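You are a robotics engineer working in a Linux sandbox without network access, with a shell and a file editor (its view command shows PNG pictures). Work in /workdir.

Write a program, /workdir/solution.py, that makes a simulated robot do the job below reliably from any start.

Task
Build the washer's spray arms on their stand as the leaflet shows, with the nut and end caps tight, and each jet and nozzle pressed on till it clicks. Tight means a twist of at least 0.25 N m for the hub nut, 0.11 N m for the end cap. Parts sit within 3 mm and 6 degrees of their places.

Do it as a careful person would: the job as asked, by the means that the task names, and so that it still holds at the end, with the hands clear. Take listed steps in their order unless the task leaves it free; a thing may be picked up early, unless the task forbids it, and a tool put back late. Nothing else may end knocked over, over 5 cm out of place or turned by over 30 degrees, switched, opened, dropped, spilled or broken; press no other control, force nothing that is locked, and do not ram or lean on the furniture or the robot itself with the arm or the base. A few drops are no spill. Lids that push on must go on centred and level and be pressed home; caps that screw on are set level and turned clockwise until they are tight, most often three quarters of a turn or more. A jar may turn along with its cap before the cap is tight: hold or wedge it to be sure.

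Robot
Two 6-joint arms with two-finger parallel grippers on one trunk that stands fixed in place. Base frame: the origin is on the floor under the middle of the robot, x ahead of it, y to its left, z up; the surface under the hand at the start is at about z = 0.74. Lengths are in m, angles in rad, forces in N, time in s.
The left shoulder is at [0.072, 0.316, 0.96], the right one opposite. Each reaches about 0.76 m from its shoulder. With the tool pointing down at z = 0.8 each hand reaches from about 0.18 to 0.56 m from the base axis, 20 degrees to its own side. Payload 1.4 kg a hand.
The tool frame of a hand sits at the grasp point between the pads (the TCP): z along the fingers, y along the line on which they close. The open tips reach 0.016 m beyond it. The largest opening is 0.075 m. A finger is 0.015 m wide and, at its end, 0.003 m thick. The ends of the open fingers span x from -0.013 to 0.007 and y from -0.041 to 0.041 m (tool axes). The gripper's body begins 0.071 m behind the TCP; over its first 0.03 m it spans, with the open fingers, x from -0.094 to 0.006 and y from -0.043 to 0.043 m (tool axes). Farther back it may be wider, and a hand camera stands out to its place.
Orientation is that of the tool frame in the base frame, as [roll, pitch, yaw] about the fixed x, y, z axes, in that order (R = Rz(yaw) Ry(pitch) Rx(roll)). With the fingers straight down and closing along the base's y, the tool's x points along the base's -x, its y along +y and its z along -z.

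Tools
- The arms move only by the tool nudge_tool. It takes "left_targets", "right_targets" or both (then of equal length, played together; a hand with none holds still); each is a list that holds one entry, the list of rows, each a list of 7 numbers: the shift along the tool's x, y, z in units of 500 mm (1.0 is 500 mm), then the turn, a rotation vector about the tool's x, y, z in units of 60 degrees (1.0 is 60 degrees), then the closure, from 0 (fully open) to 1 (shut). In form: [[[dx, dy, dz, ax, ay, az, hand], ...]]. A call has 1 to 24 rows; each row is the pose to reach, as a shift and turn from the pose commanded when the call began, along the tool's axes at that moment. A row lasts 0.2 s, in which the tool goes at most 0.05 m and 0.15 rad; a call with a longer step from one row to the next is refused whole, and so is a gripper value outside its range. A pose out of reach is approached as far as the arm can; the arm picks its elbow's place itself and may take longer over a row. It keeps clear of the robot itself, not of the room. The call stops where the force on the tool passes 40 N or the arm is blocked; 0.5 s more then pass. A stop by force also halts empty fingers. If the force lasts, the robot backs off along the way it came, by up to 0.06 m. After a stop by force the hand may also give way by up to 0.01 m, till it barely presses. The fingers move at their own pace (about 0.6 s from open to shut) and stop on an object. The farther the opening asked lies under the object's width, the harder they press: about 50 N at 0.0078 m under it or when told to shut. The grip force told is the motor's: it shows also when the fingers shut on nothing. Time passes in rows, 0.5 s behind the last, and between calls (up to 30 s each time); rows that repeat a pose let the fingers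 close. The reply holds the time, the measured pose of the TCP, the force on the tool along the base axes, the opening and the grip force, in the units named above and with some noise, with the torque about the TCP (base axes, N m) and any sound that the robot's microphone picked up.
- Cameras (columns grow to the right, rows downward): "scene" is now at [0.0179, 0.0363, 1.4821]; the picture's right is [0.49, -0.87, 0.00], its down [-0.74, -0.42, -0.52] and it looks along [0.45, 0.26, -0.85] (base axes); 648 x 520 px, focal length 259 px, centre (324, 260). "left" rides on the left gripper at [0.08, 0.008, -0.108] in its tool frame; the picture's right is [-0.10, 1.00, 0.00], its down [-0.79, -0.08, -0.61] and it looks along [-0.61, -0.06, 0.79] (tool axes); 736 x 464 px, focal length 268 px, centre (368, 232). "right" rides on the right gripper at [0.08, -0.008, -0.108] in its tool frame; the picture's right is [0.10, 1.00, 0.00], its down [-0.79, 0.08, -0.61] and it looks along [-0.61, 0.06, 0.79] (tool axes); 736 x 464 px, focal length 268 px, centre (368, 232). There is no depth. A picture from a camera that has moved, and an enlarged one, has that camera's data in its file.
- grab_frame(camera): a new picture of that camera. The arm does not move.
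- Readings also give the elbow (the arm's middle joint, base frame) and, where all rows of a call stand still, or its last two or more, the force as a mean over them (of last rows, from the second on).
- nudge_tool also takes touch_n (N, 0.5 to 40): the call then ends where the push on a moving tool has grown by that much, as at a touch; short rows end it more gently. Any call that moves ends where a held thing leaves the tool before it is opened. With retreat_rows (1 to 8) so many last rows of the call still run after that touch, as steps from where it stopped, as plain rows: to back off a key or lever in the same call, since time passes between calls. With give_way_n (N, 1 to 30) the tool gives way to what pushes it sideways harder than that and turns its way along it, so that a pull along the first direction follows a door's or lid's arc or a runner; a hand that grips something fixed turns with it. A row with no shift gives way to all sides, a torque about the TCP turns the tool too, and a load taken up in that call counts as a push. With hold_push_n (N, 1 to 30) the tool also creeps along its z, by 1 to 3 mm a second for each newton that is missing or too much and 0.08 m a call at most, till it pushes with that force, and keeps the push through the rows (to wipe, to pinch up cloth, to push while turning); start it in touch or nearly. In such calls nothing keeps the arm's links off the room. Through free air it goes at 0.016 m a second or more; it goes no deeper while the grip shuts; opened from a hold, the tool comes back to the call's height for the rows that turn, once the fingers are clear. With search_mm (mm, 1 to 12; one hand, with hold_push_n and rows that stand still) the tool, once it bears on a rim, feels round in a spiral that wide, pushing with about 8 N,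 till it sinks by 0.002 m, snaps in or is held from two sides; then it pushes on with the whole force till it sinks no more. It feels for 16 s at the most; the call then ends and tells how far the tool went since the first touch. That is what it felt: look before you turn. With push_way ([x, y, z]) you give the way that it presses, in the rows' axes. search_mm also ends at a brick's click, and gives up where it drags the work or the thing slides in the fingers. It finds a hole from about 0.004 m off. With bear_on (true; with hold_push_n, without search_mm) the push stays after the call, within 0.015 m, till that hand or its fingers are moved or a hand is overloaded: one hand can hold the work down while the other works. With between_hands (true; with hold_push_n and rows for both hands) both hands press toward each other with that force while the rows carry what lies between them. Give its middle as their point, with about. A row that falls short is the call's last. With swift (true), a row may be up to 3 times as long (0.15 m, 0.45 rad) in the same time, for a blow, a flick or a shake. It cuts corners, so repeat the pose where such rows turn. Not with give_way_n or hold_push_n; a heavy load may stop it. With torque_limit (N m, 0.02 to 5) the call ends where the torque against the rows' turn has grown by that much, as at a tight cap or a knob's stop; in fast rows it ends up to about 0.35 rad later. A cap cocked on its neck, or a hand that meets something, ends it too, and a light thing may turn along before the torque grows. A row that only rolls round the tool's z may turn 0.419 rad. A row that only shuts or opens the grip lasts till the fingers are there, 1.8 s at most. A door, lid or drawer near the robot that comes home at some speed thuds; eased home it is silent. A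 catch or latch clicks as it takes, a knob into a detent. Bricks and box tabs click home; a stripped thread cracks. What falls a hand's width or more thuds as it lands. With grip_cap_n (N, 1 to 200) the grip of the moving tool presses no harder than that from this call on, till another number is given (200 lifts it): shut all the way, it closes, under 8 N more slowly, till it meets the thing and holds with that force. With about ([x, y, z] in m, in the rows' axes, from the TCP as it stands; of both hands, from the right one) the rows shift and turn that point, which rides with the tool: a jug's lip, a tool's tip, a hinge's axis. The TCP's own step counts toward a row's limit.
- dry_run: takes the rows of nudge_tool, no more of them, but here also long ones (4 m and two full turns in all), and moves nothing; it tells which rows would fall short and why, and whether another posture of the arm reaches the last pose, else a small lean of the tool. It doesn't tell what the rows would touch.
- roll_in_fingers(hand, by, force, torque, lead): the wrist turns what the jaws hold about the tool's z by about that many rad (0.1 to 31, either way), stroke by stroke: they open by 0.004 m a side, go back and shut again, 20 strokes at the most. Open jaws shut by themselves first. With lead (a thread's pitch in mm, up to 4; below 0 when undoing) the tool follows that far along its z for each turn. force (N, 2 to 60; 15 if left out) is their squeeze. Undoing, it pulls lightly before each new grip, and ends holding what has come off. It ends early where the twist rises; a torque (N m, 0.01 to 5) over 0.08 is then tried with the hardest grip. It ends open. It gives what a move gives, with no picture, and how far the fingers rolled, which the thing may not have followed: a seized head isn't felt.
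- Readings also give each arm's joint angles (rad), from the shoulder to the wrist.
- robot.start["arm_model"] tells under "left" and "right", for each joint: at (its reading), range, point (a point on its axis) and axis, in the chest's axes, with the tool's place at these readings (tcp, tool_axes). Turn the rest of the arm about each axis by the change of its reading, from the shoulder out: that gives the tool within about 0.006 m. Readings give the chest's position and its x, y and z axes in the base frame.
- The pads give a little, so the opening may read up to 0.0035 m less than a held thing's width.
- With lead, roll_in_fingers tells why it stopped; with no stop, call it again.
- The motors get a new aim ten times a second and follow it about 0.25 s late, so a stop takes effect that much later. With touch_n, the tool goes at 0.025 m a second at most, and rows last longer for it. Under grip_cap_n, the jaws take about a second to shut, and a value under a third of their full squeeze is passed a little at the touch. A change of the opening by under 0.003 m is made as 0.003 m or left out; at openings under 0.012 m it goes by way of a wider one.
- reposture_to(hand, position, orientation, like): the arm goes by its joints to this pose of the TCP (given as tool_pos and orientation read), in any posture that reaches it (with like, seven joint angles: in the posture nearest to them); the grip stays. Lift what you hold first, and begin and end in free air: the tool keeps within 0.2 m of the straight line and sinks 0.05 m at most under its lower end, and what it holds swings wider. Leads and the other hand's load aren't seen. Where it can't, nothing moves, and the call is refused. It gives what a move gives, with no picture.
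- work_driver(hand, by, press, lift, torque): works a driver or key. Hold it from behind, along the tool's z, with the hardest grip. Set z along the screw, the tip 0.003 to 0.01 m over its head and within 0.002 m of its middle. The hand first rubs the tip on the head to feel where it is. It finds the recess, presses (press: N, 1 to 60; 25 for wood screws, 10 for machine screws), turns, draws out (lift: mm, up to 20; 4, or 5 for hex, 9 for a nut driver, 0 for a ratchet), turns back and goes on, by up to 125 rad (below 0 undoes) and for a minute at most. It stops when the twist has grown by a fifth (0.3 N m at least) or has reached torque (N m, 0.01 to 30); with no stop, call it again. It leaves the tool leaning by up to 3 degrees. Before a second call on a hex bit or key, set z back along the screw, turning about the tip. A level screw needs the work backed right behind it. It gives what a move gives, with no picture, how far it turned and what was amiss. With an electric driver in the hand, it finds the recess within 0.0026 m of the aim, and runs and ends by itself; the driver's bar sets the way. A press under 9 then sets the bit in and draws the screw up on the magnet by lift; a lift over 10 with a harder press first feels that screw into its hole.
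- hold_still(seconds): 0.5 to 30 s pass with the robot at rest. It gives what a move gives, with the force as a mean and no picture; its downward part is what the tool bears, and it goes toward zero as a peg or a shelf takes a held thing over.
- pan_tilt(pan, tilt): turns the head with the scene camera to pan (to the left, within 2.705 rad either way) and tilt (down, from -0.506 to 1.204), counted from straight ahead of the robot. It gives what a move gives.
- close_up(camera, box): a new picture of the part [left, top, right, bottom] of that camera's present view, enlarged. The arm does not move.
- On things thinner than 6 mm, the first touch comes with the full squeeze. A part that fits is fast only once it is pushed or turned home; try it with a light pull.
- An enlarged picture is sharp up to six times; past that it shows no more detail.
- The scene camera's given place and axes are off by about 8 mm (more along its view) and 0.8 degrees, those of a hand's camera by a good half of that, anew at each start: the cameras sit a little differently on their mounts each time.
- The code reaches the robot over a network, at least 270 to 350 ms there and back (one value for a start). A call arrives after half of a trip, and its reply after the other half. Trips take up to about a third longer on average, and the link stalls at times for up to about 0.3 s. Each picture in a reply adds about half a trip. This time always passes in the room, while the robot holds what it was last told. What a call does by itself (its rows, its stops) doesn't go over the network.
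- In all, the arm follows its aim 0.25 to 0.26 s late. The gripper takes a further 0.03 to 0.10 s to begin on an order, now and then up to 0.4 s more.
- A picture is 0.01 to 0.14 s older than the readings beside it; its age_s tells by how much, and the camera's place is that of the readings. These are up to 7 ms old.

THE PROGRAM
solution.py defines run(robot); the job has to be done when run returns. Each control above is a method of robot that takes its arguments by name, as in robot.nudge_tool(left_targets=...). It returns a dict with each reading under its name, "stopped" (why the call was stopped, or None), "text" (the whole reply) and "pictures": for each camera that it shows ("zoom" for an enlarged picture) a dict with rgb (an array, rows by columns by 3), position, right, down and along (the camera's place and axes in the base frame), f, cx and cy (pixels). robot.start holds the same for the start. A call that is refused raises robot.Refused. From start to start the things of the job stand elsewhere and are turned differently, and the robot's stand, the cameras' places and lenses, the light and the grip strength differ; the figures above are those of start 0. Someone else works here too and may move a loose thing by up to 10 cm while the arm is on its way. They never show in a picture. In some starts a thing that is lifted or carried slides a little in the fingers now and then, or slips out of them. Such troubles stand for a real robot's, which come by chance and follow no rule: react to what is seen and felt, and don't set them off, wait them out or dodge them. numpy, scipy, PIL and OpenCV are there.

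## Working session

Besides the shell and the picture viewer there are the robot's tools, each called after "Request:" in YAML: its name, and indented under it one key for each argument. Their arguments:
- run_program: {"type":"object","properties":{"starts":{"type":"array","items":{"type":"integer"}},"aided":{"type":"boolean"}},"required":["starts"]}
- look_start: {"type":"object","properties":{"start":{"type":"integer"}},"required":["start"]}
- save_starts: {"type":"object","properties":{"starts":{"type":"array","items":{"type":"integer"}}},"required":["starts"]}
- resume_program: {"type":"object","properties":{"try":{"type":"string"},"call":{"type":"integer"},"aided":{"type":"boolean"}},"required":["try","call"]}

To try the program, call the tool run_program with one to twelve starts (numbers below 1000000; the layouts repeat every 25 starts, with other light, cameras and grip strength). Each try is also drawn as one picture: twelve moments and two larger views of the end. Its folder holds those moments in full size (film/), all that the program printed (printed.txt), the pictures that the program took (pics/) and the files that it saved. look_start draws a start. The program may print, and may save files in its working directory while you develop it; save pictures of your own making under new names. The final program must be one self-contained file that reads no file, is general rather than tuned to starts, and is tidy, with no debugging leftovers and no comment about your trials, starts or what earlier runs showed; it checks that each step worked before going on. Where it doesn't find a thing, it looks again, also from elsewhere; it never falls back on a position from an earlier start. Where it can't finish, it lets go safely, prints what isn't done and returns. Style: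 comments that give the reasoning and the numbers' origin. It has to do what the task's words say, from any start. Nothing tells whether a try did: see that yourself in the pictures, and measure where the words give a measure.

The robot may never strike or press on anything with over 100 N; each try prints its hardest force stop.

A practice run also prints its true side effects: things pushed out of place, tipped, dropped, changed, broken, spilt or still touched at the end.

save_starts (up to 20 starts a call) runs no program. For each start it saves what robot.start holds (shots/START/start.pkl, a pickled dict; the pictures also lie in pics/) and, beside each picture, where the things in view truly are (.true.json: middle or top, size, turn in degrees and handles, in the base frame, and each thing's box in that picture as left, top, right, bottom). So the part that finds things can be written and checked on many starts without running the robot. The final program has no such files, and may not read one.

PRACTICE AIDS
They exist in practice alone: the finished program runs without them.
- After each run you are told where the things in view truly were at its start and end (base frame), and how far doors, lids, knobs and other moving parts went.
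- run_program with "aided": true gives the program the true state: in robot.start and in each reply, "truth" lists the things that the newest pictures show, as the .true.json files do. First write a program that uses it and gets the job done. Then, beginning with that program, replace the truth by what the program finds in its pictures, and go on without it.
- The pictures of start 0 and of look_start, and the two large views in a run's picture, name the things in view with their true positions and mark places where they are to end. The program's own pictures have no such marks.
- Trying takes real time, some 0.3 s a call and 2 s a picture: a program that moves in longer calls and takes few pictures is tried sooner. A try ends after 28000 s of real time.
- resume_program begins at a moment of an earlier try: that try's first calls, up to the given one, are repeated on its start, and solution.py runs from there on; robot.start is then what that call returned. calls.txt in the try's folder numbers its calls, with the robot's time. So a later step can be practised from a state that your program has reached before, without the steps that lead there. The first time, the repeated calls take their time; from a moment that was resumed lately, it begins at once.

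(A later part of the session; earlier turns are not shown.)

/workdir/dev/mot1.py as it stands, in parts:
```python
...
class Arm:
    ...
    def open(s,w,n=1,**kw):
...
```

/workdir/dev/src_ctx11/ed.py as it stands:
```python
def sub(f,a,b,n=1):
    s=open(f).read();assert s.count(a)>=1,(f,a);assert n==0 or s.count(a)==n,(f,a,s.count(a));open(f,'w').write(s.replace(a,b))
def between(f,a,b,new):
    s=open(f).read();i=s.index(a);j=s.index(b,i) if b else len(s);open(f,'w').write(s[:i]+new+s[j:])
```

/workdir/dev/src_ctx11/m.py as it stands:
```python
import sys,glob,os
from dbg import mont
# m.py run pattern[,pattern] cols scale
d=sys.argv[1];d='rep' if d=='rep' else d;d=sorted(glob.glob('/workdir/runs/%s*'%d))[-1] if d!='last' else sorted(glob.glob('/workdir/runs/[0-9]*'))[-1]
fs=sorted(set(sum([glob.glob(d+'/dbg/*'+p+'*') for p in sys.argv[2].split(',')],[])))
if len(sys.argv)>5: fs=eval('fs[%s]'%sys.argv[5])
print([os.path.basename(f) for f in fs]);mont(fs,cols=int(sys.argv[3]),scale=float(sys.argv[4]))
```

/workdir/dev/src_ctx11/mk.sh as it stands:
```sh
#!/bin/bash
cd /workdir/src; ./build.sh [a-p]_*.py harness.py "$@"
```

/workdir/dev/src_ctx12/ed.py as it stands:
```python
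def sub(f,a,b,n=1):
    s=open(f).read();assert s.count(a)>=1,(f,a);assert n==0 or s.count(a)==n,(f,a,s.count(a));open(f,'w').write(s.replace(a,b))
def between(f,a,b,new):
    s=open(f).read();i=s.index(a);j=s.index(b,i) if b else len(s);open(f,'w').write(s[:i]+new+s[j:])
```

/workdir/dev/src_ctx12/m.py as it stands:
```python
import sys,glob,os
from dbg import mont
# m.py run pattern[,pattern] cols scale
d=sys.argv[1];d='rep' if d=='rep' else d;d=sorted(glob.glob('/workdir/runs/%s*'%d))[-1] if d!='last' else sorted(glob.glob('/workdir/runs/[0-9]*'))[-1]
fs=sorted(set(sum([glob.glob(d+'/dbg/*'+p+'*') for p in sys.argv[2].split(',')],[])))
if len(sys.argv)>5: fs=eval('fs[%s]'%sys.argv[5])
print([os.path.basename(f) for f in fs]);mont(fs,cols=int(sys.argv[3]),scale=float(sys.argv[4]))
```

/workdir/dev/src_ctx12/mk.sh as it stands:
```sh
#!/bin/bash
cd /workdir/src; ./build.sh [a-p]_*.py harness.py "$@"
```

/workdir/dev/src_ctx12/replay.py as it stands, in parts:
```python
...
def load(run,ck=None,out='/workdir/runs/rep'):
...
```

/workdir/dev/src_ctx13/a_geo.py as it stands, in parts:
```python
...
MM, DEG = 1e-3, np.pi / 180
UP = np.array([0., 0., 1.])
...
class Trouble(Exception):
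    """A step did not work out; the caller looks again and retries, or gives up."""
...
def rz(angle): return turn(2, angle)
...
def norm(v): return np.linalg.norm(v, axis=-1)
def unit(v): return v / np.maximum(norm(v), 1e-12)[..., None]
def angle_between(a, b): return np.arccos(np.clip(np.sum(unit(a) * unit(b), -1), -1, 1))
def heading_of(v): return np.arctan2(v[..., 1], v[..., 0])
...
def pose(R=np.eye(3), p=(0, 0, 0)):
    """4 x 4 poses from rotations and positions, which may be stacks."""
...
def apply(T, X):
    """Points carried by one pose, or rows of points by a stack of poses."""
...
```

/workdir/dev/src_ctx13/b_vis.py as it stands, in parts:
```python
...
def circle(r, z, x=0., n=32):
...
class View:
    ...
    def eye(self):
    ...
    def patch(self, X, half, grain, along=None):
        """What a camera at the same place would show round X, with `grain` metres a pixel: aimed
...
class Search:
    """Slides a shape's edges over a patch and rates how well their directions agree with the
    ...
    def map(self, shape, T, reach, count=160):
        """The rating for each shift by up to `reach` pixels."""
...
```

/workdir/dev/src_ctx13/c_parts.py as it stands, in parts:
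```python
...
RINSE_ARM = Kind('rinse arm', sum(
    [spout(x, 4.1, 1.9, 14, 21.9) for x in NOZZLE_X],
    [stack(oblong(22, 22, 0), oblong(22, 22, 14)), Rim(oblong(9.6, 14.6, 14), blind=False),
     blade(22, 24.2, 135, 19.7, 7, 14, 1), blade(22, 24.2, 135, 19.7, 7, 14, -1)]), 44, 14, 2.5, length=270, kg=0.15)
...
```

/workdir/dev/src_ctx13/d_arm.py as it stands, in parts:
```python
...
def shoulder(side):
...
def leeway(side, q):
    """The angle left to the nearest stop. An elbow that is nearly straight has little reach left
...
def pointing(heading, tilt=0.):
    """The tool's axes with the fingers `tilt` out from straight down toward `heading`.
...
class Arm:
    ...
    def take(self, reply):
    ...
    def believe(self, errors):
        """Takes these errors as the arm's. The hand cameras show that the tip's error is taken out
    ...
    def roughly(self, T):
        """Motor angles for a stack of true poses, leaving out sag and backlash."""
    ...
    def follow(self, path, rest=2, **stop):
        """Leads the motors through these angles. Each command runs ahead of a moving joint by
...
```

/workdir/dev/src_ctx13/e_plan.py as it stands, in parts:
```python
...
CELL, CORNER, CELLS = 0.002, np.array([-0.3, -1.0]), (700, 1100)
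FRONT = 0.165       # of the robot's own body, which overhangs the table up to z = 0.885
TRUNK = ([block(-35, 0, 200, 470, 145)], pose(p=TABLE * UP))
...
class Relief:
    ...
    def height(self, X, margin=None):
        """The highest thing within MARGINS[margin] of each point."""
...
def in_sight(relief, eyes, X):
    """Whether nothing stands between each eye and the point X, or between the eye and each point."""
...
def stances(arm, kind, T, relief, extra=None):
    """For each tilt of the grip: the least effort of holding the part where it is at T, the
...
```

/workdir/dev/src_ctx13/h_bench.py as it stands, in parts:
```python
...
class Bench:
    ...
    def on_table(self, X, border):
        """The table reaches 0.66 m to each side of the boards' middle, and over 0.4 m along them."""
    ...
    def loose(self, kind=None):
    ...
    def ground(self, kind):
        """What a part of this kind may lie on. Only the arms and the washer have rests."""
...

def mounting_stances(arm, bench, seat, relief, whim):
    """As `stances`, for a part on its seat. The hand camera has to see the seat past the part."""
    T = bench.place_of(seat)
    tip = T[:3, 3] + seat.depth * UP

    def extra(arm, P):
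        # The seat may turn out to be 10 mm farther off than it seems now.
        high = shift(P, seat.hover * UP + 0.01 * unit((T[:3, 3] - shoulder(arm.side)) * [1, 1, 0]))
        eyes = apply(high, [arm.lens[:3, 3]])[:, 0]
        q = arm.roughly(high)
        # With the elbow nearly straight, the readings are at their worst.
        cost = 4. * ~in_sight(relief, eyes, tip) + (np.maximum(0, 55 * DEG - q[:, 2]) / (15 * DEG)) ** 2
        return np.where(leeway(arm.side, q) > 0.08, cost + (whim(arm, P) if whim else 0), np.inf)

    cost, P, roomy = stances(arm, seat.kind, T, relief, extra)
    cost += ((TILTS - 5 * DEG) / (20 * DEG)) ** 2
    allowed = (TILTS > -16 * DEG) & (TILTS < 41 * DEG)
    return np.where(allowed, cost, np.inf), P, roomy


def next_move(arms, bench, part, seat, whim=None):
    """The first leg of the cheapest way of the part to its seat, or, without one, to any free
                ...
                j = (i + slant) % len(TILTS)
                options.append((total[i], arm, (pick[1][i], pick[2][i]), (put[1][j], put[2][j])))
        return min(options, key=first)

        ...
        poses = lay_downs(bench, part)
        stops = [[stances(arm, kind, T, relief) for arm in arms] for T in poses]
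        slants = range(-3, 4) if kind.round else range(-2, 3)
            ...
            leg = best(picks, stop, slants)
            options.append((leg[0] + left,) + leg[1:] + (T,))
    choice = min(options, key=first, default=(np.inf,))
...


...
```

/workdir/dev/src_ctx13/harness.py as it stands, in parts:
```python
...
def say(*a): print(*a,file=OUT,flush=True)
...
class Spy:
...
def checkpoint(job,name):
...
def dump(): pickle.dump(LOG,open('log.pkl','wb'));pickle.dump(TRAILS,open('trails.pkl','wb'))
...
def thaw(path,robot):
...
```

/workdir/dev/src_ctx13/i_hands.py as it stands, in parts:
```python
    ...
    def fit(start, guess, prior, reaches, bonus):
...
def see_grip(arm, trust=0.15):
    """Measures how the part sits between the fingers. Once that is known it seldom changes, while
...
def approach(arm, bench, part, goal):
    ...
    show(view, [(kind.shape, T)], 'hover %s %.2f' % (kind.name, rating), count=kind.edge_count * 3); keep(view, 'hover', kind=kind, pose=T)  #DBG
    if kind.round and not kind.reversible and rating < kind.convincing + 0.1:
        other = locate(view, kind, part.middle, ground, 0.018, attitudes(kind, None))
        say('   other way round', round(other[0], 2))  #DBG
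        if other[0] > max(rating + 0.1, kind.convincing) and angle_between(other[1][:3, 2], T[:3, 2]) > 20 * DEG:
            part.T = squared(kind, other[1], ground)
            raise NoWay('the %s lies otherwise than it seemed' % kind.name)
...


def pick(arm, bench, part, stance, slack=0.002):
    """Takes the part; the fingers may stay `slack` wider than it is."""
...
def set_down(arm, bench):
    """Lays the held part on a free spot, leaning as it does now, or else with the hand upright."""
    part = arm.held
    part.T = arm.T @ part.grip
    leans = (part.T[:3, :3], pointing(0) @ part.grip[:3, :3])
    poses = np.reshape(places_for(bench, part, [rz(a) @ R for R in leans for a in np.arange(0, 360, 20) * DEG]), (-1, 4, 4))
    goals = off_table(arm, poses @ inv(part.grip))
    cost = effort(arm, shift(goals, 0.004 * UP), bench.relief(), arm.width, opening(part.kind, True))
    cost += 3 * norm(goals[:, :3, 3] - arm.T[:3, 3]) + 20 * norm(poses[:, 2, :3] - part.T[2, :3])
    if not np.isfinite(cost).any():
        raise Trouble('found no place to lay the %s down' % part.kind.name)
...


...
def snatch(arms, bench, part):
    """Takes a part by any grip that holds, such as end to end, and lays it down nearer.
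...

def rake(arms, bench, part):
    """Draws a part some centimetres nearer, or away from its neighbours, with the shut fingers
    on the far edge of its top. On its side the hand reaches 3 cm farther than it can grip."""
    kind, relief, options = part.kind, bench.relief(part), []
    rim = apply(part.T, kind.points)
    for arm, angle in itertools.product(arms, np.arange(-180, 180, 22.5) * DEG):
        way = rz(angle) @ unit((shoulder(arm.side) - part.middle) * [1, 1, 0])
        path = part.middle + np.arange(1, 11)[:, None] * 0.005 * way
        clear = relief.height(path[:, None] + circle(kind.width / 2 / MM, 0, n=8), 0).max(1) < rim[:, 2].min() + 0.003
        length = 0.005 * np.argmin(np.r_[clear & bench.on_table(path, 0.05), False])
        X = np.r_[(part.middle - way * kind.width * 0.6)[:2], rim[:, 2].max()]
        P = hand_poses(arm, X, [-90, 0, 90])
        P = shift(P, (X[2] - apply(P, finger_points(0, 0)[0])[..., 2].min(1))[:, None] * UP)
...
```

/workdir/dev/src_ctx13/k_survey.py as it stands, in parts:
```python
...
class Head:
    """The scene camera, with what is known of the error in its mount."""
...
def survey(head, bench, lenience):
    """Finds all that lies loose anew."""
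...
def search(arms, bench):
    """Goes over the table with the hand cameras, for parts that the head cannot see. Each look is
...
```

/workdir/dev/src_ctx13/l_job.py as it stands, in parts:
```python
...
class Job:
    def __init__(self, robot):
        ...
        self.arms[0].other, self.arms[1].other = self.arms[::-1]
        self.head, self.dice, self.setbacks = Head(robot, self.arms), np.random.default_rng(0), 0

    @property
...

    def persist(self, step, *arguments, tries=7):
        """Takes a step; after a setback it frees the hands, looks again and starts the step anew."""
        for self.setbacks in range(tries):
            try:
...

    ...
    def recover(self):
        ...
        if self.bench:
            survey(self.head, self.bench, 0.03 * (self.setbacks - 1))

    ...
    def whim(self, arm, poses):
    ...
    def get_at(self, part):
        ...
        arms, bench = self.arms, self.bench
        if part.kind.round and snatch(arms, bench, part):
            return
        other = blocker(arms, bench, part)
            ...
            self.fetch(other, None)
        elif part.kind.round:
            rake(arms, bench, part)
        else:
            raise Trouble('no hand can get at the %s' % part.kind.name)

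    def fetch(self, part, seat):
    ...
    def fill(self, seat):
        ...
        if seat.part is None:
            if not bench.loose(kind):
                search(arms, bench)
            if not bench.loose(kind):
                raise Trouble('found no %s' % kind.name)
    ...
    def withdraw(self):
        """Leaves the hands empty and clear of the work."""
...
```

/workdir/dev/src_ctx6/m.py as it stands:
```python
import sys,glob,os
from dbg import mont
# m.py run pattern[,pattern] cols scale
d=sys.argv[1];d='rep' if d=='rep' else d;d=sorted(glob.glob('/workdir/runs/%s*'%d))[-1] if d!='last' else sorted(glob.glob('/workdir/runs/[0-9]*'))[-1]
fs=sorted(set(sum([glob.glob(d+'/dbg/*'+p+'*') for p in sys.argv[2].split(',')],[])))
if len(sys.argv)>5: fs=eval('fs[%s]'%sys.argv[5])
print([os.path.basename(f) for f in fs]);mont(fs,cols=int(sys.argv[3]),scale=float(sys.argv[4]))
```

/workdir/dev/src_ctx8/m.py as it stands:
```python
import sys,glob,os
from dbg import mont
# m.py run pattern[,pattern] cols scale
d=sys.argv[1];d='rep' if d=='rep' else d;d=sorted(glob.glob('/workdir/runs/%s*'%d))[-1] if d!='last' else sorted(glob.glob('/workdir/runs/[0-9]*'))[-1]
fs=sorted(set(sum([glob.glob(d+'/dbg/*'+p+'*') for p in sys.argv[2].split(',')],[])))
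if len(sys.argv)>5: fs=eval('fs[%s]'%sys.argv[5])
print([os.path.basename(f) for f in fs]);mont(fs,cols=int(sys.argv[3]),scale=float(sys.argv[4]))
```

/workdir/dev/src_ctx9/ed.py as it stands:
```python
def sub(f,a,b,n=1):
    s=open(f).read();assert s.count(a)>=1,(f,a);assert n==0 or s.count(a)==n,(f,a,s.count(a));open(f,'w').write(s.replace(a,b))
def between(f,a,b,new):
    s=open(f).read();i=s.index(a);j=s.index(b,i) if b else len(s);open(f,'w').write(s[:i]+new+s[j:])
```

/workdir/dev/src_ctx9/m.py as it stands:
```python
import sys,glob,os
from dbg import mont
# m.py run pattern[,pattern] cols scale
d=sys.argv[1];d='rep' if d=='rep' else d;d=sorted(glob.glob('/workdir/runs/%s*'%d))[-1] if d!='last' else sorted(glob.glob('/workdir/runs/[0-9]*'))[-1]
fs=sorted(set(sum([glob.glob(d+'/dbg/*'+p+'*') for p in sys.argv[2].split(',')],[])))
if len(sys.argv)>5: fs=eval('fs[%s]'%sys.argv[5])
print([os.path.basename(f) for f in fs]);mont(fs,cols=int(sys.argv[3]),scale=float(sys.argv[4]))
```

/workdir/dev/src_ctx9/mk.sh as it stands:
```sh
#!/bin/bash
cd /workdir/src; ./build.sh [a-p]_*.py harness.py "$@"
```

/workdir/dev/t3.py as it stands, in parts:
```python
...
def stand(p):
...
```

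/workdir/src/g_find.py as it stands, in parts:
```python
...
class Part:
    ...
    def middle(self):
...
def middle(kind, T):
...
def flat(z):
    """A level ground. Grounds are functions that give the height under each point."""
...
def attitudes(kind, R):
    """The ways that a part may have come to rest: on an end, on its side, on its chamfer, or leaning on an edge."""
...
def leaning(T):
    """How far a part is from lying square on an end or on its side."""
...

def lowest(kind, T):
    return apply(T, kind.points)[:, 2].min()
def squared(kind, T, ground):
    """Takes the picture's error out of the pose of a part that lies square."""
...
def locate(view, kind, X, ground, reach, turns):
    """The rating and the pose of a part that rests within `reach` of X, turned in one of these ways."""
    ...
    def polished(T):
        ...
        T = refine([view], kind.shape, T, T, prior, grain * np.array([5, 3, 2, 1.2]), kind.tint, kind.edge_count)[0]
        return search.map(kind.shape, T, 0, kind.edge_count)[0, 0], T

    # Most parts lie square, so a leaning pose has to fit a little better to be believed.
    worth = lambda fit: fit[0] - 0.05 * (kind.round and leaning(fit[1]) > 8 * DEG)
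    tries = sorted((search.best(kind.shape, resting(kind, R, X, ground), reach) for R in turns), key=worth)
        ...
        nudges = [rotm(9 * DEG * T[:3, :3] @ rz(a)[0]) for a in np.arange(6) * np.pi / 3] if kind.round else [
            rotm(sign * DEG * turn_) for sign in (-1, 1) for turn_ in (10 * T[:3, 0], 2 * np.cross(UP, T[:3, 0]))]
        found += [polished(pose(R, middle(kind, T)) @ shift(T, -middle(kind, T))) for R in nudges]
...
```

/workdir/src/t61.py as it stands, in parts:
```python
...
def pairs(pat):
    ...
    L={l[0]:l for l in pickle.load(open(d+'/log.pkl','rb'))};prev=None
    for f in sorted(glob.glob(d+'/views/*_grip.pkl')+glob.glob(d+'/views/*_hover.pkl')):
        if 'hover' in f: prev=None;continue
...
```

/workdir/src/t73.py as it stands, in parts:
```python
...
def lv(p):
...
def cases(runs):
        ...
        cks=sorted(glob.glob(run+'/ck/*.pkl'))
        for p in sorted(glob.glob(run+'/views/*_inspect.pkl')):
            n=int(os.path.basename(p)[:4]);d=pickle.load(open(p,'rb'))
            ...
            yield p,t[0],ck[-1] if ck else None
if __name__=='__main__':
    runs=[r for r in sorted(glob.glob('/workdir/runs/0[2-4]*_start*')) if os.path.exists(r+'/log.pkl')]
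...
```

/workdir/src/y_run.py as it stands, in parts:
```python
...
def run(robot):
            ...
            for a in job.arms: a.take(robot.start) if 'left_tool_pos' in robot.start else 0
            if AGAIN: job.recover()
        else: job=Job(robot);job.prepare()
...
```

```bash
cd /workdir/src; cat > /tmp/e.py <<'E'
from ed import *
# steep arms: handicap
sub('g_find.py','''        return search.map(kind.shape, T, 0, kind.edge_count)[0, 0], T
''','''        # Seen edge on, a spray arm is little more than two lines, as a board's edge is.
        return search.map(kind.shape, T, 0, kind.edge_count)[0, 0] - 0.12 * on_edge(kind, T), T
''')
sub('g_find.py','''def lowest(kind, T):''','''def on_edge(kind, T):
    """Whether a spray arm is rolled over further than the hand can follow."""
    return not kind.round and T[2, 2] < np.cos(55 * DEG)


def lowest(kind, T):''')
sub('g_find.py','''    worth = lambda fit: fit[0] - 0.05 * (kind.round and leaning(fit[1]) > 8 * DEG)''','''    worth = lambda fit: fit[0] - 0.05 * (leaning(fit[1]) > 8 * DEG if kind.round else on_edge(kind, fit[1]))''')
sub('g_find.py','sign * DEG * turn_) for sign in (-1, 1) for turn_ in','sign * DEG * axis) for sign in (-1, 1) for axis in')
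# hover
sub('i_hands.py','''    if kind.round and not kind.reversible and rating < kind.convincing + 0.1:
        other = locate(view, kind, part.middle, ground, 0.018, attitudes(kind, None))''','''    if not kind.reversible and rating < kind.convincing + 0.1:
        other = locate(view, kind, part.middle, ground, 0.018, attitudes(kind, T[:3, :3]))''')
sub('i_hands.py','''        if other[0] > max(rating + 0.1, kind.convincing) and angle_between(other[1][:3, 2], T[:3, 2]) > 20 * DEG:
''','''        apart = angle_between(other[1][:3, 2], T[:3, 2])
        if other[0] > max(rating + 0.1, kind.convincing) and apart > (20 if kind.round else 2) * DEG:
''')
# shallow grip
sub('i_hands.py','''def rake(arms, bench, part):
    """Draws a part some centimetres nearer, or away from its neighbours, with the shut fingers
    on the far edge of its top. On its side the hand reaches 3 cm farther than it can grip."""
    kind, relief, options = part.kind, bench.relief(part), []
    rim = apply(part.T, kind.points)
    for arm, angle in itertools.product(arms, np.arange(-180, 180, 22.5) * DEG):
        way = rz(angle) @ unit((shoulder(arm.side) - part.middle) * [1, 1, 0])
        path = part.middle + np.arange(1, 11)[:, None] * 0.005 * way
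        clear = relief.height(path[:, None] + circle(kind.width / 2 / MM, 0, n=8), 0).max(1) < rim[:, 2].min() + 0.003
        length = 0.005 * np.argmin(np.r_[clear & bench.on_table(path, 0.05), False])
        X = np.r_[(part.middle - way * kind.width * 0.6)[:2], rim[:, 2].max()]
''','''def pinch(arms, bench, part):
    """Takes a leaning spray arm less deeply than usual, so that the lower finger keeps off the
    ground, and lays it flat. Gives whether there was such a grip."""
    relief = bench.relief(part)
    for shallower in (1.5, 3, 4.5):
        options = [(*stance, arm) for arm in arms
                   for stance in zip(*stances(arm, part.kind, part.T @ pose(p=shallower * MM * UP), relief))]
        cost, goal, roomy, arm = min(options, key=first)
        if np.isfinite(cost):
            say('   pinch', shallower, round(cost, 1), arm.hand, roomy)  #DBG
            pick(arm, bench, part, (goal, roomy))
            see_grip(arm, 0)
            set_down(arm, bench)
            return True
    return False


def rake(arms, bench, part):
    """Draws a part some centimetres nearer, or away from its neighbours, with the shut fingers
    on the far edge of its top. On its side the hand reaches 3 cm farther than it can grip.
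    A spray arm that is rolled over is drawn toward its underside, on to which it then falls."""
    kind, relief, options = part.kind, bench.relief(part), []
    rim = apply(part.T, kind.points[np.abs(kind.points[:, 0]) < 0.6 * kind.width])
    rolled = not kind.round and part.T[2, 2] < np.cos(20 * DEG)
    for arm, angle in itertools.product(arms, [0] if rolled else np.arange(-180, 180, 22.5) * DEG):
        way = rz(angle) @ unit((-part.T[:3, 2] if rolled else shoulder(arm.side) - part.middle) * [1, 1, 0])
        path = part.middle + np.arange(1, 11)[:, None] * 0.005 * way
        clear = relief.height(path[:, None] + circle(kind.width / 2 / MM, 0, n=8), 0).max(1) < rim[:, 2].min() + 0.003
        length = 0.03 if rolled else 0.005 * np.argmin(np.r_[clear & bench.on_table(path, 0.05), False])
        top = rim[rim[:, 2] > rim[:, 2].max() - 0.006]
        behind = 0.004 - ((top - part.middle) @ way).min() if rolled else 0.6 * kind.width
        X = np.r_[(part.middle - behind * way)[:2], rim[:, 2].max() - 0.003 * rolled]
''')
sub('l_job.py','''        if part.kind.round and snatch(arms, bench, part):
            return''','''        if (snatch if part.kind.round else pinch)(arms, bench, part):
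            return''')
sub('l_job.py','''        elif part.kind.round:
            rake(arms, bench, part)
        else:
            raise Trouble('no hand can get at the %s' % part.kind.name)
''','''        else:
            rake(arms, bench, part)
''')
# lay-down costs
sub('h_bench.py','''def mounting_stances(arm, bench, seat, relief, whim):''','''def outstretched(arm, P):
    """The cost of an elbow that is nearly straight, where the readings are at their worst."""
    return np.nan_to_num(np.maximum(0, 55 * DEG - arm.roughly(P)[:, 2]) / (15 * DEG)) ** 2


def near_trunk(X):
    """The cost of a place from which a part may get pushed under the robot's body."""
    return 30 * np.maximum(0, 0.15 - norm(np.maximum(np.abs(X[..., :2]) - [FRONT, FLANK], 0)))


def mounting_stances(arm, bench, seat, relief, whim):''')
sub('h_bench.py','''        q = arm.roughly(high)
        # With the elbow nearly straight, the readings are at their worst.
        cost = 4. * ~in_sight(relief, eyes, tip) + (np.maximum(0, 55 * DEG - q[:, 2]) / (15 * DEG)) ** 2
        return np.where(leeway(arm.side, q) > 0.08, cost + (whim(arm, P) if whim else 0), np.inf)''','''        cost = 4. * ~in_sight(relief, eyes, tip) + outstretched(arm, high) + (whim(arm, P) if whim else 0)
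        return np.where(leeway(arm.side, arm.roughly(high)) > 0.08, cost, np.inf)''')
sub('h_bench.py','''        stops = [[stances(arm, kind, T, relief) for arm in arms] for T in poses]''','''        stops = [[stances(arm, kind, T, relief, outstretched) for arm in arms] for T in poses]''')
sub('h_bench.py','''            options.append((leg[0] + left,) + leg[1:] + (T,))''','''            options.append((leg[0] + left + near_trunk(T[:3, 3]),) + leg[1:] + (T,))''')
sub('i_hands.py','''20 * norm(poses[:, 2, :3] - part.T[2, :3])
''','''20 * norm(poses[:, 2, :3] - part.T[2, :3]) * part.kind.round
    cost += near_trunk(poses[:, :3, 3])
''')
sub('i_hands.py','''    leans = (part.T[:3, :3], pointing(0) @ part.grip[:3, :3])
''','''    leans = (part.T[:3, :3], pointing(0) @ part.grip[:3, :3]) if part.kind.round else (np.eye(3),)
''')
sub('i_hands.py',''' * part.kind.round
    cost += near''','''
    cost += near''')
sub('i_hands.py','''"""Lays the held part on a free spot, leaning as it does now, or else with the hand upright."""''','''"""Lays the held part on a free spot: a spray arm flat, a round part leaning as it does now,
    or else with the hand upright."""''')
sub('e_plan.py','''FRONT = 0.165       # of the robot's own body, which overhangs the table up to z = 0.885''','''FRONT, FLANK = 0.165, 0.47      # of the robot's own body, which overhangs the table up to z = 0.885''')
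# lenience only after a fruitless search
sub('l_job.py','''            survey(self.head, self.bench, 0.03 * (self.setbacks - 1))''','''            survey(self.head, self.bench, self.lenience)''')
sub('l_job.py','''            if not bench.loose(kind):
                raise Trouble('found no %s' % kind.name)''','''            if not bench.loose(kind):
                self.lenience = min(self.lenience + 0.04, 0.16)
                raise Trouble('found no %s' % kind.name)''')
sub('l_job.py','''    def persist(self, step, *arguments, tries=7):
        """Takes a step; after a setback it frees the hands, looks again and starts the step anew."""
''','''    def persist(self, step, *arguments, tries=10):
        """Takes a step; after a setback it frees the hands, looks again and starts the step anew."""
        self.lenience = 0.
''')
sub('l_job.py','''        self.head, self.dice, self.setbacks = Head(robot, self.arms), np.random.default_rng(0), 0
''','''        self.head, self.dice = Head(robot, self.arms), np.random.default_rng(0)
        self.setbacks = 0       # in the present step
        self.lenience = 0.      # toward doubtful finds; it grows with each search that was in vain
''')
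sub('y_run.py',"            if AGAIN: job.recover()","            job.lenience=0\n            if AGAIN: job.recover()")
E
PYTHONPATH=. python /tmp/e.py; grep -n "0.3 \* self.setbacks\|0.001 \* self.setbacks" l_job.py; cat > t77.py <<'E'
from t73 import *
import h_bench
h_bench.say=print
for run,ck,view in (('041_start43','0205','0207_inspect'),('041_start42','0234','0238_inspect'),('041_start30','0200','0202_inspect')):
    ck=[c for c in sorted(glob.glob('/workdir/runs/%s/ck/*.pkl'%run)) if os.path.basename(c)[:4]<=view[:4]][-1]
    job=load(ck);b=job.bench
    for a in job.arms: a.believe(a.errors)
    part=b.loose(RINSE_ARM)[0];d=lv('/workdir/runs/%s/views/%s.pkl'%(run,view))
    r,T=locate(d['view'],RINSE_ARM,middle(RINSE_ARM,d['pose']),b.ground(RINSE_ARM),.016,attitudes(RINSE_ARM,d['pose'][:3,:3]))
    part.T=squared(RINSE_ARM,T,b.ground(RINSE_ARM))
    print(run,r,b.stand.T[:3,3],heading_of(b.stand.T[:3,0])/DEG);w=next_move(job.arms,b,part,b.seats[3])
    if w and w[3] is not None:
        part.T=w[3];print('   yaw',heading_of(part.T[:3,0])/DEG);w=next_move(job.arms,b,part,b.seats[3]);print('   elbow',w[0].roughly(w[1][0])[2]/DEG)
E
python t77.py
```

```text
147:            part = min(bench.loose(kind), key=lambda p: norm(p.middle - X) - p.perched + self.dice.uniform(0, 0.3 * self.setbacks))
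151:                check(arm, bench, seat, carrier, 0.004 + 0.001 * self.setbacks)
041_start43 0.676837682723999 [0.386  0.0945 0.74  ] 47.50754062927472
   plan rinse arm 9.2 right tilts [15, 15] roomy 1 1 to (array([ 0.3 , -0.22,  0.74]), array([0., 0., 1.]))
   yaw 67.5
   plan rinse arm 5.0 left tilts [25, 25] roomy 1 1 to None
   elbow 36.077537170548815
041_start42 0.7436888217926025 [0.3851 0.152  0.74  ] 31.7961585821102
   plan rinse arm 8.1 right tilts [31, 35] roomy 1 1 to (array([ 0.52, -0.02,  0.74]), array([0., 0., 1.]))
   yaw 0.0
   plan rinse arm 4.6 left tilts [25, 25] roomy 1 1 to None
   elbow 47.84608413472276
041_start30 0.6024956107139587 [0.3688 0.1225 0.74  ] -153.87673134941528
```

```bash
cd /workdir/src; PYTHONPATH=. python - <<'E'
from ed import *
sub('l_job.py','0.004 + 0.001 * self.setbacks)','0.004 + 0.001 * min(self.setbacks, 5))')
E
grep -n "checkpoint" ../runs/036_start6/out.txt | head -12; grep -n "checkpoint" ../runs/041_start30/out.txt | sed -n 4,7p
cat > y_res.py <<'E'
from l_job import *
# (checkpoint, look again, last seat)
CASES=[('041_start30/ck/0200.pkl',False,4),('041_start42/ck/0234.pkl',False,4),('036_start6/ck/0230.pkl',True,4)]
def run(robot):
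    robot=Spy(robot);job=None
    for path,again,last in CASES:
        n=int(path[-8:-4]);r=[e[3] for e in pickle.load(open('/workdir/runs/%s/log.pkl'%path.split('/')[0],'rb')) if e[0]==n][0]
        if all(str(r.get(k))==str(robot.start.get(k)) for k in ('left_tool_pos','right_tool_pos')): break
    else: print('no case');return
    try:
        job=thaw('/workdir/runs/'+path,robot);job.lenience=0
        for a in job.arms: a.believe(a.errors)
        for a in job.arms: a.take(robot.start) if 'left_tool_pos' in robot.start else 0
        if again: job.recover()
        for seat in job.bench.seats[job.done:last]:
            say('---- seat',job.done,seat.kind.name);job.persist(job.fill,seat);job.done+=1;checkpoint(job,seat.kind.name)
        print('done')
    except Trouble as e: print('Not done:',e,job.done)
    except Exception: say(traceback.format_exc());print(traceback.format_exc()[-600:])
    try: job.withdraw()
    except Exception: say(traceback.format_exc());print(traceback.format_exc()[-300:])
    say('end',STATE);dump()
E
ls ../runs/036_start6/ck
```

```text
179:=== checkpoint calibrated call 69 t 187
248:=== checkpoint setback call 102 t 284
351:=== checkpoint placed call 111 t 290
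377:=== checkpoint bearing ring call 142 t 361
406:=== checkpoint wash arm call 173 t 414
452:=== checkpoint spacer call 221 t 496
455:=== checkpoint setback call 221 t 496
539:=== checkpoint setback call 235 t 528
659:=== checkpoint setback call 267 t 623
785:=== checkpoint setback call 299 t 720
913:=== checkpoint setback call 340 t 848
1041:=== checkpoint setback call 381 t 977
270:=== checkpoint wash arm call 169 t 376
301:=== checkpoint spacer call 200 t 432
308:=== checkpoint setback call 202 t 438
400:=== checkpoint setback call 226 t 493
0069.pkl
0102.pkl
0111.pkl
0142.pkl
0173.pkl
0221.pkl
0235.pkl
0267.pkl
0299.pkl
0340.pkl
0381.pkl
0395.pkl
```

```bash
cd /workdir/src; sed -i "s#036_start6/ck/0230#036_start6/ck/0221#" y_res.py; ./mk.sh y_res.py; python lint.py
```

```text
twice []
```

Request:
resume_program:
  try: "036_start6"
  call: 221
  aided: true

```text
start 6: the program ran to its end; ended at 497 s after 0 calls; force stops 0; side effects: none; picture: runs/042_start6/film.png
truly, at the start (base frame, m): arm stand middle [0.388, 0.434, 0.802], turned 140.0 degrees; bearing ring middle [0.18, 0.854, 0.752], turned -86.0 degrees; wash arm middle [0.216, 0.626, 0.772], turned 45.0 degrees; arm spacer middle [0.671, 0.159, 0.756], turned -132.0 degrees; rinse arm middle [0.541, 0.301, 0.768], turned 45.0 degrees; thrust washer middle [0.605, 0.18, 0.76], turned -45.0 degrees; hub nut middle [0.392, 0.137, 0.75], turned -94.0 degrees; end cap middle [0.024, 0.645, 0.757], turned 91.0 degrees; end cap middle [0.074, 0.668, 0.757], turned -45.0 degrees; wash jet middle [0.02, 0.541, 0.751], turned 55.0 degrees; wash jet middle [0.117, 0.619, 0.757], turned -45.0 degrees; wash jet middle [0.193, 0.691, 0.757], turned 76.0 degrees; wash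 jet middle [0.105, 0.749, 0.757], turned 33.0 degrees; rinse nozzle middle [0.426, 0.175, 0.757], turned 148.0 degrees; rinse nozzle middle [0.53, 0.205, 0.757], turned -45.0 degrees; rinse nozzle middle [0.561, 0.239, 0.757], turned 64.0 degrees
truly, at the end (base frame, m): arm stand middle [0.388, 0.434, 0.802], turned 140.0 degrees; bearing ring middle [0.388, 0.434, 0.784], turned 154.0 degrees; wash arm middle [0.387, 0.434, 0.804], turned -40.0 degrees; arm spacer middle [0.386, 0.433, 0.818], turned -150.0 degrees; rinse arm middle [0.556, 0.287, 0.77], turned 41.0 degrees; thrust washer middle [0.605, 0.18, 0.76], turned -45.0 degrees; hub nut middle [0.392, 0.137, 0.75], turned -94.0 degrees; end cap middle [0.024, 0.645, 0.757], turned 91.0 degrees; end cap middle [0.074, 0.668, 0.757], turned -45.0 degrees; wash jet middle [0.02, 0.541, 0.751], turned 55.0 degrees; wash jet middle [0.117, 0.619, 0.757], turned -45.0 degrees; wash jet middle [0.193, 0.691, 0.757], turned 76.0 degrees; wash jet middle [0.105, 0.749, 0.757], turned 33.0 degrees; rinse nozzle middle [0.426, 0.175, 0.757], turned 149.0 degrees; rinse nozzle middle [0.53, 0.205, 0.757], turned -45.0 degrees; rinse nozzle middle [0.561, 0.239, 0.757], turned 64.0 degrees
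no case
```

Request:
resume_program:
  try: "041_start30"
  call: 200
  aided: true

```text
start 30: the program ran to its end; ended at 433 s after 0 calls; force stops 0; side effects: none; picture: runs/043_start30/film.png
truly, at the start (base frame, m): arm stand middle [0.54, 0.125, 0.802], turned 171.0 degrees; bearing ring middle [0.553, 0.5, 0.752], turned 37.0 degrees; wash arm middle [0.545, 0.34, 0.772], turned 0.0 degrees; arm spacer middle [0.575, -0.296, 0.757], turned -57.0 degrees; rinse arm middle [0.538, -0.085, 0.763], turned 179.0 degrees; thrust washer middle [0.505, -0.25, 0.76], turned -90.0 degrees; hub nut middle [0.31, -0.058, 0.75], turned -53.0 degrees; end cap middle [0.234, 0.425, 0.75], turned 101.0 degrees; end cap middle [0.422, 0.443, 0.757], turned -139.0 degrees; wash jet middle [0.311, 0.316, 0.749], turned -32.0 degrees; wash jet middle [0.47, 0.405, 0.757], turned -90.0 degrees; wash jet middle [0.53, 0.405, 0.757], turned -90.0 degrees; rinse nozzle middle [0.361, -0.141, 0.749], turned 12.0 degrees; rinse nozzle middle [0.47, -0.18, 0.757], turned -90.0 degrees; rinse nozzle middle [0.562, -0.182, 0.757], turned -121.0 degrees; rinse nozzle middle [0.613, -0.237, 0.757], turned 108.0 degrees
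truly, at the end (base frame, m): arm stand middle [0.363, 0.122, 0.802], turned -154.0 degrees; bearing ring middle [0.362, 0.122, 0.784], turned 37.0 degrees; wash arm middle [0.363, 0.121, 0.804], turned 26.0 degrees; arm spacer middle [0.362, 0.121, 0.818], turned -12.0 degrees; rinse arm middle [0.538, -0.085, 0.763], turned 179.0 degrees; thrust washer middle [0.505, -0.25, 0.76], turned -90.0 degrees; hub nut middle [0.31, -0.058, 0.75], turned -53.0 degrees; end cap middle [0.234, 0.425, 0.75], turned 101.0 degrees; end cap middle [0.422, 0.443, 0.757], turned -139.0 degrees; wash jet middle [0.311, 0.316, 0.749], turned -32.0 degrees; wash jet middle [0.47, 0.405, 0.757], turned -90.0 degrees; wash jet middle [0.53, 0.405, 0.757], turned -90.0 degrees; wash jet middle [0.718, 0.462, 0.757], turned 133.0 degrees; rinse nozzle middle [0.361, -0.141, 0.749], turned 12.0 degrees; rinse nozzle middle [0.47, -0.18, 0.757], turned -90.0 degrees; rinse nozzle middle [0.562, -0.182, 0.757], turned -121.0 degrees
no case
```

```bash
cd /workdir/src; PYTHONPATH=. python - <<'E'
from ed import *
between('y_res.py',"        n=int(path","    else: print","""        n=int(path[-8:-4]);r=[e[3] for e in pickle.load(open('/workdir/runs/%s/log.pkl'%path.split('/')[0],'rb')) if e[0]<=n and 'left_tool_pos' in e[3]][-1]
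        print(robot.start.get('time_s'),r['time_s'],list(robot.start)[:8])
        if abs(robot.start.get('time_s',-9)-r['time_s'])<5 or len(CASES)==1: break
""")
E
./mk.sh y_res.py
```

```text
(no output)
```

Request:
resume_program:
  try: "036_start6"
  call: 221
  aided: true

```text
start 6: the program ran to its end; ended at 1740 s after 441 calls; force stops 0; side effects: none; picture: runs/044_start6/film.png
truly, at the start (base frame, m): arm stand middle [0.388, 0.434, 0.802], turned 140.0 degrees; bearing ring middle [0.18, 0.854, 0.752], turned -86.0 degrees; wash arm middle [0.216, 0.626, 0.772], turned 45.0 degrees; arm spacer middle [0.671, 0.159, 0.756], turned -132.0 degrees; rinse arm middle [0.541, 0.301, 0.768], turned 45.0 degrees; thrust washer middle [0.605, 0.18, 0.76], turned -45.0 degrees; hub nut middle [0.392, 0.137, 0.75], turned -94.0 degrees; end cap middle [0.024, 0.645, 0.757], turned 91.0 degrees; end cap middle [0.074, 0.668, 0.757], turned -45.0 degrees; wash jet middle [0.02, 0.541, 0.751], turned 55.0 degrees; wash jet middle [0.117, 0.619, 0.757], turned -45.0 degrees; wash jet middle [0.193, 0.691, 0.757], turned 76.0 degrees; wash jet middle [0.105, 0.749, 0.757], turned 33.0 degrees; rinse nozzle middle [0.426, 0.175, 0.757], turned 148.0 degrees; rinse nozzle middle [0.53, 0.205, 0.757], turned -45.0 degrees; rinse nozzle middle [0.561, 0.239, 0.757], turned 64.0 degrees
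truly, at the end (base frame, m): arm stand middle [0.388, 0.434, 0.802], turned 140.0 degrees; bearing ring middle [0.388, 0.434, 0.784], turned 154.0 degrees; wash arm middle [0.387, 0.434, 0.804], turned -40.0 degrees; arm spacer middle [0.386, 0.433, 0.818], turned -150.0 degrees; rinse arm middle [0.556, 0.287, 0.77], turned 41.0 degrees; thrust washer middle [0.605, 0.18, 0.76], turned -45.0 degrees; hub nut middle [0.392, 0.137, 0.75], turned -94.0 degrees; end cap middle [0.024, 0.645, 0.757], turned 91.0 degrees; end cap middle [0.074, 0.668, 0.757], turned -45.0 degrees; wash jet middle [0.117, 0.619, 0.757], turned -45.0 degrees; wash jet middle [0.193, 0.691, 0.757], turned 76.0 degrees; wash jet middle [0.105, 0.749, 0.757], turned 33.0 degrees; rinse nozzle middle [0.426, 0.175, 0.757], turned 149.0 degrees; rinse nozzle middle [0.53, 0.205, 0.757], turned -45.0 degrees; rinse nozzle middle [0.561, 0.239, 0.757], turned 64.0 degrees; rinse nozzle middle [0.752, 0.332, 0.757], turned 175.0 degrees
497.1 431.5 ['stopped', 'text', 'time_s', 'left_tool_pos', 'left_orientation', 'left_force', 'left_torque', 'left_grip_width']
497.1 505.8 ['stopped', 'text', 'time_s', 'left_tool_pos', 'left_orientation', 'left_force', 'left_torque', 'left_grip_width']
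497.1 496.3 ['stopped', 'text', 'time_s', 'left_tool_pos', 'left_orientation', 'left_force', 'left_torque', 'left_grip_width']
Setback: the rinse arm is not where it was
Setback: no hand can get at the rinse arm
Setback: no hand can get at the rinse arm
Setback: the rinse arm is not where it was
Setback: the rinse arm is not where it was
Setback: the rinse arm is not where it was
Setback: the rinse arm does not come to lie right
Setback: the rinse arm does not come to lie right
Setback: the rinse arm is not where it was
Setback: the rinse arm is not where it was
Not done: too many setbacks 3
```

```bash
cd /workdir/src; grep -n "arm\|rake\|SETB\|blocker" ../runs/044_start6/out.txt | grep -v "truth\|cand \|locate" | sed 's/  */ /g' | cut -c1-150 | head -70; ls ../runs/044_start6/dbg | head -30
```

```text
76:---- seat 3 rinse arm
126: found rinse arm 0.48 [0.4167 0.2626 0.778 ] 51
130: inspect rinse arm 0.25 [ -0.5 -14.6 -7.4] [ 0.5822 -0.7255 0.367 ] ground 0.7471
133: inspect rinse arm 0.23 [ 4.4 -1.6 -1.3] [ 0.6011 -0.7264 0.3331] ground 0.7526
134:SETBACK the rinse arm is not where it was [('fill', 2538), ('fetch', 2476), ('inspect', 1589)]
214: mounted rinse arm 0.27 0.36 [ 0.5 0. 4.7 0. 0.3 -0.4] [0.29 0.26 0.26 0.28 0.29 0.28 0.29 0.3 0.3 0.28 0.28 0.28 0.27 0.26 0.25 0.22 0.19]
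271: found rinse arm 0.45 [0.3915 1.0024 0.7608] 34
274: inspect rinse arm 0.4 [-19.9 -11.8 -7. ] [0.3432 0.3529 0.8705] ground 0.7363
275: blocker None
276: rake 1.1 left [-20.9 -21.5 0. ] tilt 72 [-0.7754 0.6314 -0. ]
278: hover rinse arm 0.54 [ 1.9 24. -2.7 3.3 -3.1 0. ]
281: raked [-18.2 -23.8 -11.8 -0.6 0.2 -0.3]
283: inspect rinse arm 0.53 [-13. 6.9 -1.8] [0.3348 0.341 0.8784] ground 0.7358
284: blocker None
285: rake 1.1 left [-21. -21.4 0. ] tilt 72 [-0.7971 0.6038 -0. ]
287: hover rinse arm 0.48 [21.4 -0.4 -1.4 2.6 -2.6 0.3]
290: raked [-20. -24.9 -12.3 -0.8 0.1 -0.1]
292: inspect rinse arm 0.5 [-5.5 -1.4 -1.5] [0.3374 0.3443 0.8761] ground 0.738
293: blocker None
294: rake 1.1 left [-21. -21.4 0. ] tilt 72 [-0.7881 0.6156 -0. ]
296: hover rinse arm 0.56 [23.1 -0.4 -0.1 2.9 -2.9 0. ]
299: raked [-19.4 -23.5 -11.5 -0.6 0.2 -0.1]
301: inspect rinse arm 0.4 [-14.1 5.9 -2.3] [0.3271 0.3363 0.8831] ground 0.7378
302: blocker None
303: rake 1.1 left [-20.9 -21.5 0. ] tilt 72 [-0.7868 0.6172 -0. ]
305: hover rinse arm 0.4 [ 3.9 21.9 0.6 -0.1 -1. -0.4]
308: blocker None
309: rake 0.9 left [-21. -21.4 0. ] tilt 72 [ 0.8735 -0.4868 -0. ]
311: hover rinse arm 0.62 [11.4 38.7 -0.6 1.3 -1.2 0.3]
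312: blocker None
313:SETBACK no hand can get at the rinse arm [('fill', 2538), ('fetch', 2480), ('get_at', 2466), ('rake', 1804)]
394: mounted rinse arm 0.22 0.46 [ 0.4 -0.4 5.9 0.6 0.4 -0.2] [0.25 0.23 0.24 0.25 0.25 0.24 0.23 0.25 0.26 0.25 0.24 0.25 0.24 0.25 0.22 0.21 0.19]
421: found rinse arm 0.51 [0.9298 0.1011 0.7555] 23
424: inspect rinse arm 0.38 [12.9 -2. 4.5] [ 0.6591 -0.4835 0.576 ] ground 0.7379
426: inspect rinse arm 0.41 [15.8 -5.2 4.4] [ 0.5981 -0.4255 0.6791] ground 0.7387
427: blocker None
428:SETBACK no hand can get at the rinse arm [('fill', 2538), ('fetch', 2480), ('get_at', 2466), ('rake', 1804)]
506:SETBACK the rinse arm is not where it was [('fill', 2538), ('fetch', 2476), ('inspect', 1589)]
586: mounted rinse arm 0.24 0.48 [ 0.4 -0.2 5.6 0.2 0.6 -0.2] [0.27 0.25 0.26 0.27 0.27 0.27 0.27 0.27 0.28 0.25 0.25 0.26 0.25 0.25 0.24 0.23 0.2 ]
604: found rinse arm 0.44 [0.125 0.7983 0.7681] 52
609: inspect rinse arm 0.28 [-15.6 -13.7 1.2] [-0.6634 0.6528 0.3657] ground 0.7457
613: inspect rinse arm 0.28 [-21.5 -3.3 1.9] [-0.7165 0.6974 -0.0159] ground 0.7469
614:SETBACK the rinse arm is not where it was [('fill', 2538), ('fetch', 2476), ('inspect', 1589)]
694: mounted rinse arm 0.19 0.47 [ 0.1 -0.2 5.6 0.4 0.4 -0.2] [0.24 0.22 0.21 0.23 0.23 0.23 0.25 0.24 0.27 0.23 0.22 0.23 0.22 0.21 0.22 0.21 0.17]
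721: found rinse arm 0.47 [0.9296 0.1034 0.761 ] 47
723:SETBACK the rinse arm is not where it was [('fill', 2538), ('fetch', 2476), ('inspect', 1589)]
803: mounted rinse arm 0.23 0.44 [ 0.4 -0.1 5.8 0.1 0.7 -0.3] [0.27 0.25 0.25 0.27 0.27 0.26 0.27 0.27 0.29 0.25 0.23 0.24 0.23 0.23 0.24 0.24 0.19]
815: found rinse arm 0.46 [0.3799 0.7117 0.7605] 44
819: inspect rinse arm 0.42 [13.9 -5.4 -0.1] [0.3985 0.524 0.7528] ground 0.7403
820: blocker None
821: rake 0.9 left [-18.2 -23.9 0. ] tilt 56 [-0.4934 -0.2632 -0.829 ]
824: hover rinse arm 0.38 [ 3.9 -17.9 -0.2 -0.2 -0.3 -0.1]
828: raked [-18.3 -25. -7.7 -0.3 0.3 0.1]
830: inspect rinse arm 0.38 [-2. 1. 1.2] [0.4813 0.5379 0.6921] ground 0.7406
832: inspect rinse arm 0.43 [-5.9 0.6 -3. ] [0.2747 0.3068 0.9113] ground 0.7415
833: blocker None
834: rake 1.0 left [-20. -22.4 0. ] tilt 58 [-0.4996 -0.1766 -0.848 ]
836: hover rinse arm 0.4 [ 4.8 -16. 0.6 -1.2 2.5 -0.1]
840: raked [-18.3 -23.9 -7.7 -0.3 0.1 -0.2]
842: inspect rinse arm 0.33 [28.6 1.3 3.8] [0.4269 0.4446 0.7875] ground 0.7415
844: inspect rinse arm 0.45 [ 54.2 -10.2 1.9] [0.5144 0.5286 0.6753] ground 0.7382
845: blocker None
846: rake 1.0 left [-20.9 -21.5 0. ] tilt 56 [ 0.3417 -0.9398 -0. ]
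848: hover rinse arm 0.36 [ 4.1 4.6 0.2 0.9 -0. -0.5]
851: blocker None
852: rake 0.9 left [-21.7 -20.7 0. ] tilt 56 [ 0.333 -0.9429 -0. ]
854: hover rinse arm 0.54 [ 1.4 0.5 -0.1 0.9 -0.5 0.4]
858: raked [-20.1 -24. -7.9 -0.4 0.1 -0.2]
860: inspect rinse arm 0.44 [19.1 2.1 -0.2] [0.4836 0.4888 0.7261] ground 0.7407
861: blocker None
0230_001_bench.jpg
0233_002_bench.jpg
0235_003_bench.jpg
0237_004_bench.jpg
0239_005_bench.jpg
0241_006_bench.jpg
0244_007_bench.jpg
0246_008_bench.jpg
0248_009_inspect_rinse_arm_0.25.jpg
0250_011_inspect_rinse_arm_0.23.jpg
0259_013_bench.jpg
0263_014_seat_0.91.jpg
0263_016_seat_0.91.jpg
0263_018_mounted_rinse_arm_0.27.jpg
0265_020_bench.jpg
0267_021_bench.jpg
0269_022_bench.jpg
0271_023_bench.jpg
0274_024_bench.jpg
0277_025_bench.jpg
0279_026_bench.jpg
0281_027_bench.jpg
0283_028_bench.jpg
0285_029_bench.jpg
0287_030_bench.jpg
0289_031_inspect_rinse_arm_0.40.jpg
0292_033_hover_rinse_arm_0.54.jpg
0298_035_inspect_rinse_arm_0.53.jpg
0301_037_hover_rinse_arm_0.48.jpg
0307_039_inspect_rinse_arm_0.50.jpg
```

```bash
cd /workdir/src; cat > t78.py <<'E'
from t73 import *
import multiprocessing as mp
def details(v,k,T):
    X=middle(k,T);grain = max(np.clip(k.radius / 28, 0.35 * MM, MM), 0.6 * (X - v.eye) @ v.T[:3, 2] / v.f)
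    s=Search(v.patch(X,k.radius+.03,grain),None,least=.25)
    whole=s.map(k.shape,T,0,800)[0,0]
    s.patch.hiders=s.patch.hiders+[(k.shape[-2:],T)]
    return whole,s.map(k.shape[:-2],T,0,400)[0,0],s.map(k.shape[-4:-2],T,0,300)[0,0]
def one(a):
    p,truth=a
    d=lv(p);k=d['kind'];T=d['pose'];v=d['view']
    ok=norm(middle(k,T)-truth['centre'])<.025 and abs(angle_between(T[:3,2],UP)/DEG-truth['tilt'])<8
    near=norm(middle(k,T)-truth['centre'])<.025
    return ('T' if ok else 'poor' if near else 'F',p[14:],*np.round(details(v,k,T),2))
if __name__=='__main__':
    C=[]
    for run in sorted(glob.glob('/workdir/runs/03[5-9]*_start*')+glob.glob('/workdir/runs/04*_start*')):
        if not os.path.exists(run+'/log.pkl'): continue
        L=pickle.load(open(run+'/log.pkl','rb'))
        for p in sorted(glob.glob(run+'/views/*_inspect.pkl')+glob.glob(run+'/views/*_hover.pkl')):
            n=int(os.path.basename(p)[:4]);d=pickle.load(open(p,'rb'))
            if 'arm' not in d['kind'][1]: continue
            t=[t for m,_,_,r in L if m<=n for t in r.get('truth') or [] if t['name']==d['kind'][1]]
            if t: C.append((p,t[-1]))
    R=mp.Pool(2).map(one,C)
    for c in ('T','poor','F'):
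        A=np.array([r[2:] for r in R if r[0]==c]);print(c,len(A));print(np.percentile(A,[0,2,10,50,90,98,100],axis=0).T)
    print(*sorted([r for r in R if r[0]=='T'],key=lambda r:r[3])[:6],sep='\n');print(*sorted([r for r in R if r[0]=='F'],key=lambda r:-r[3])[:6],sep='\n')
E
OMP_NUM_THREADS=1 timeout 550 python t78.py; python m.py 044_start6 0230_001,0244_007,0246_008,0289_031,0298_035 3 0.55
```

```text
T 198
[[ 0.34    0.41    0.6     0.66    0.74    0.78    0.82  ]
 [ 0.35    0.42    0.61    0.67    0.74    0.79    0.81  ]
 [-0.35   -0.05    0.      0.365   0.66    0.7318  0.78  ]]
poor 6
[[ 0.27   0.271  0.275  0.38   0.435  0.447  0.45 ]
 [ 0.3    0.301  0.305  0.425  0.44   0.448  0.45 ]
 [-0.08  -0.071 -0.035  0.04   0.075  0.079  0.08 ]]
F 77
[[ 0.06    0.0852  0.142   0.4     0.464   0.5048  0.52  ]
 [ 0.05    0.06    0.172   0.42    0.51    0.52    0.54  ]
 [-0.18   -0.15   -0.028   0.14    0.35    0.5384  0.66  ]]
('T', '041_start43/views/0284_hover.pkl', 0.34, 0.35, -0.35)
('T', '037_start25/views/0226_inspect.pkl', 0.34, 0.36, -0.05)
('T', '036_start17/views/0218_inspect.pkl', 0.39, 0.42, -0.05)
('T', '037_start25/views/0228_inspect.pkl', 0.41, 0.42, -0.05)
('T', '041_start30/views/0219_hover.pkl', 0.45, 0.42, 0.5)
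('T', '036_start17/views/0221_hover.pkl', 0.41, 0.44, -0.03)
('F', '044_start6/views/0545_hover.pkl', 0.51, 0.54, 0.07)
('F', '044_start6/views/0298_inspect.pkl', 0.52, 0.52, 0.49)
('F', '044_start6/views/0323_hover.pkl', 0.5, 0.52, -0.1)
('F', '044_start6/views/0451_hover.pkl', 0.47, 0.52, -0.05)
('F', '044_start6/views/0475_hover.pkl', 0.49, 0.52, 0.24)
('F', '044_start6/views/0307_inspect.pkl', 0.5, 0.51, 0.66)
['0230_001_bench.jpg', '0244_007_bench.jpg', '0246_008_bench.jpg', '0289_031_inspect_rinse_arm_0.40.jpg', '0298_035_inspect_rinse_arm_0.53.jpg']
```

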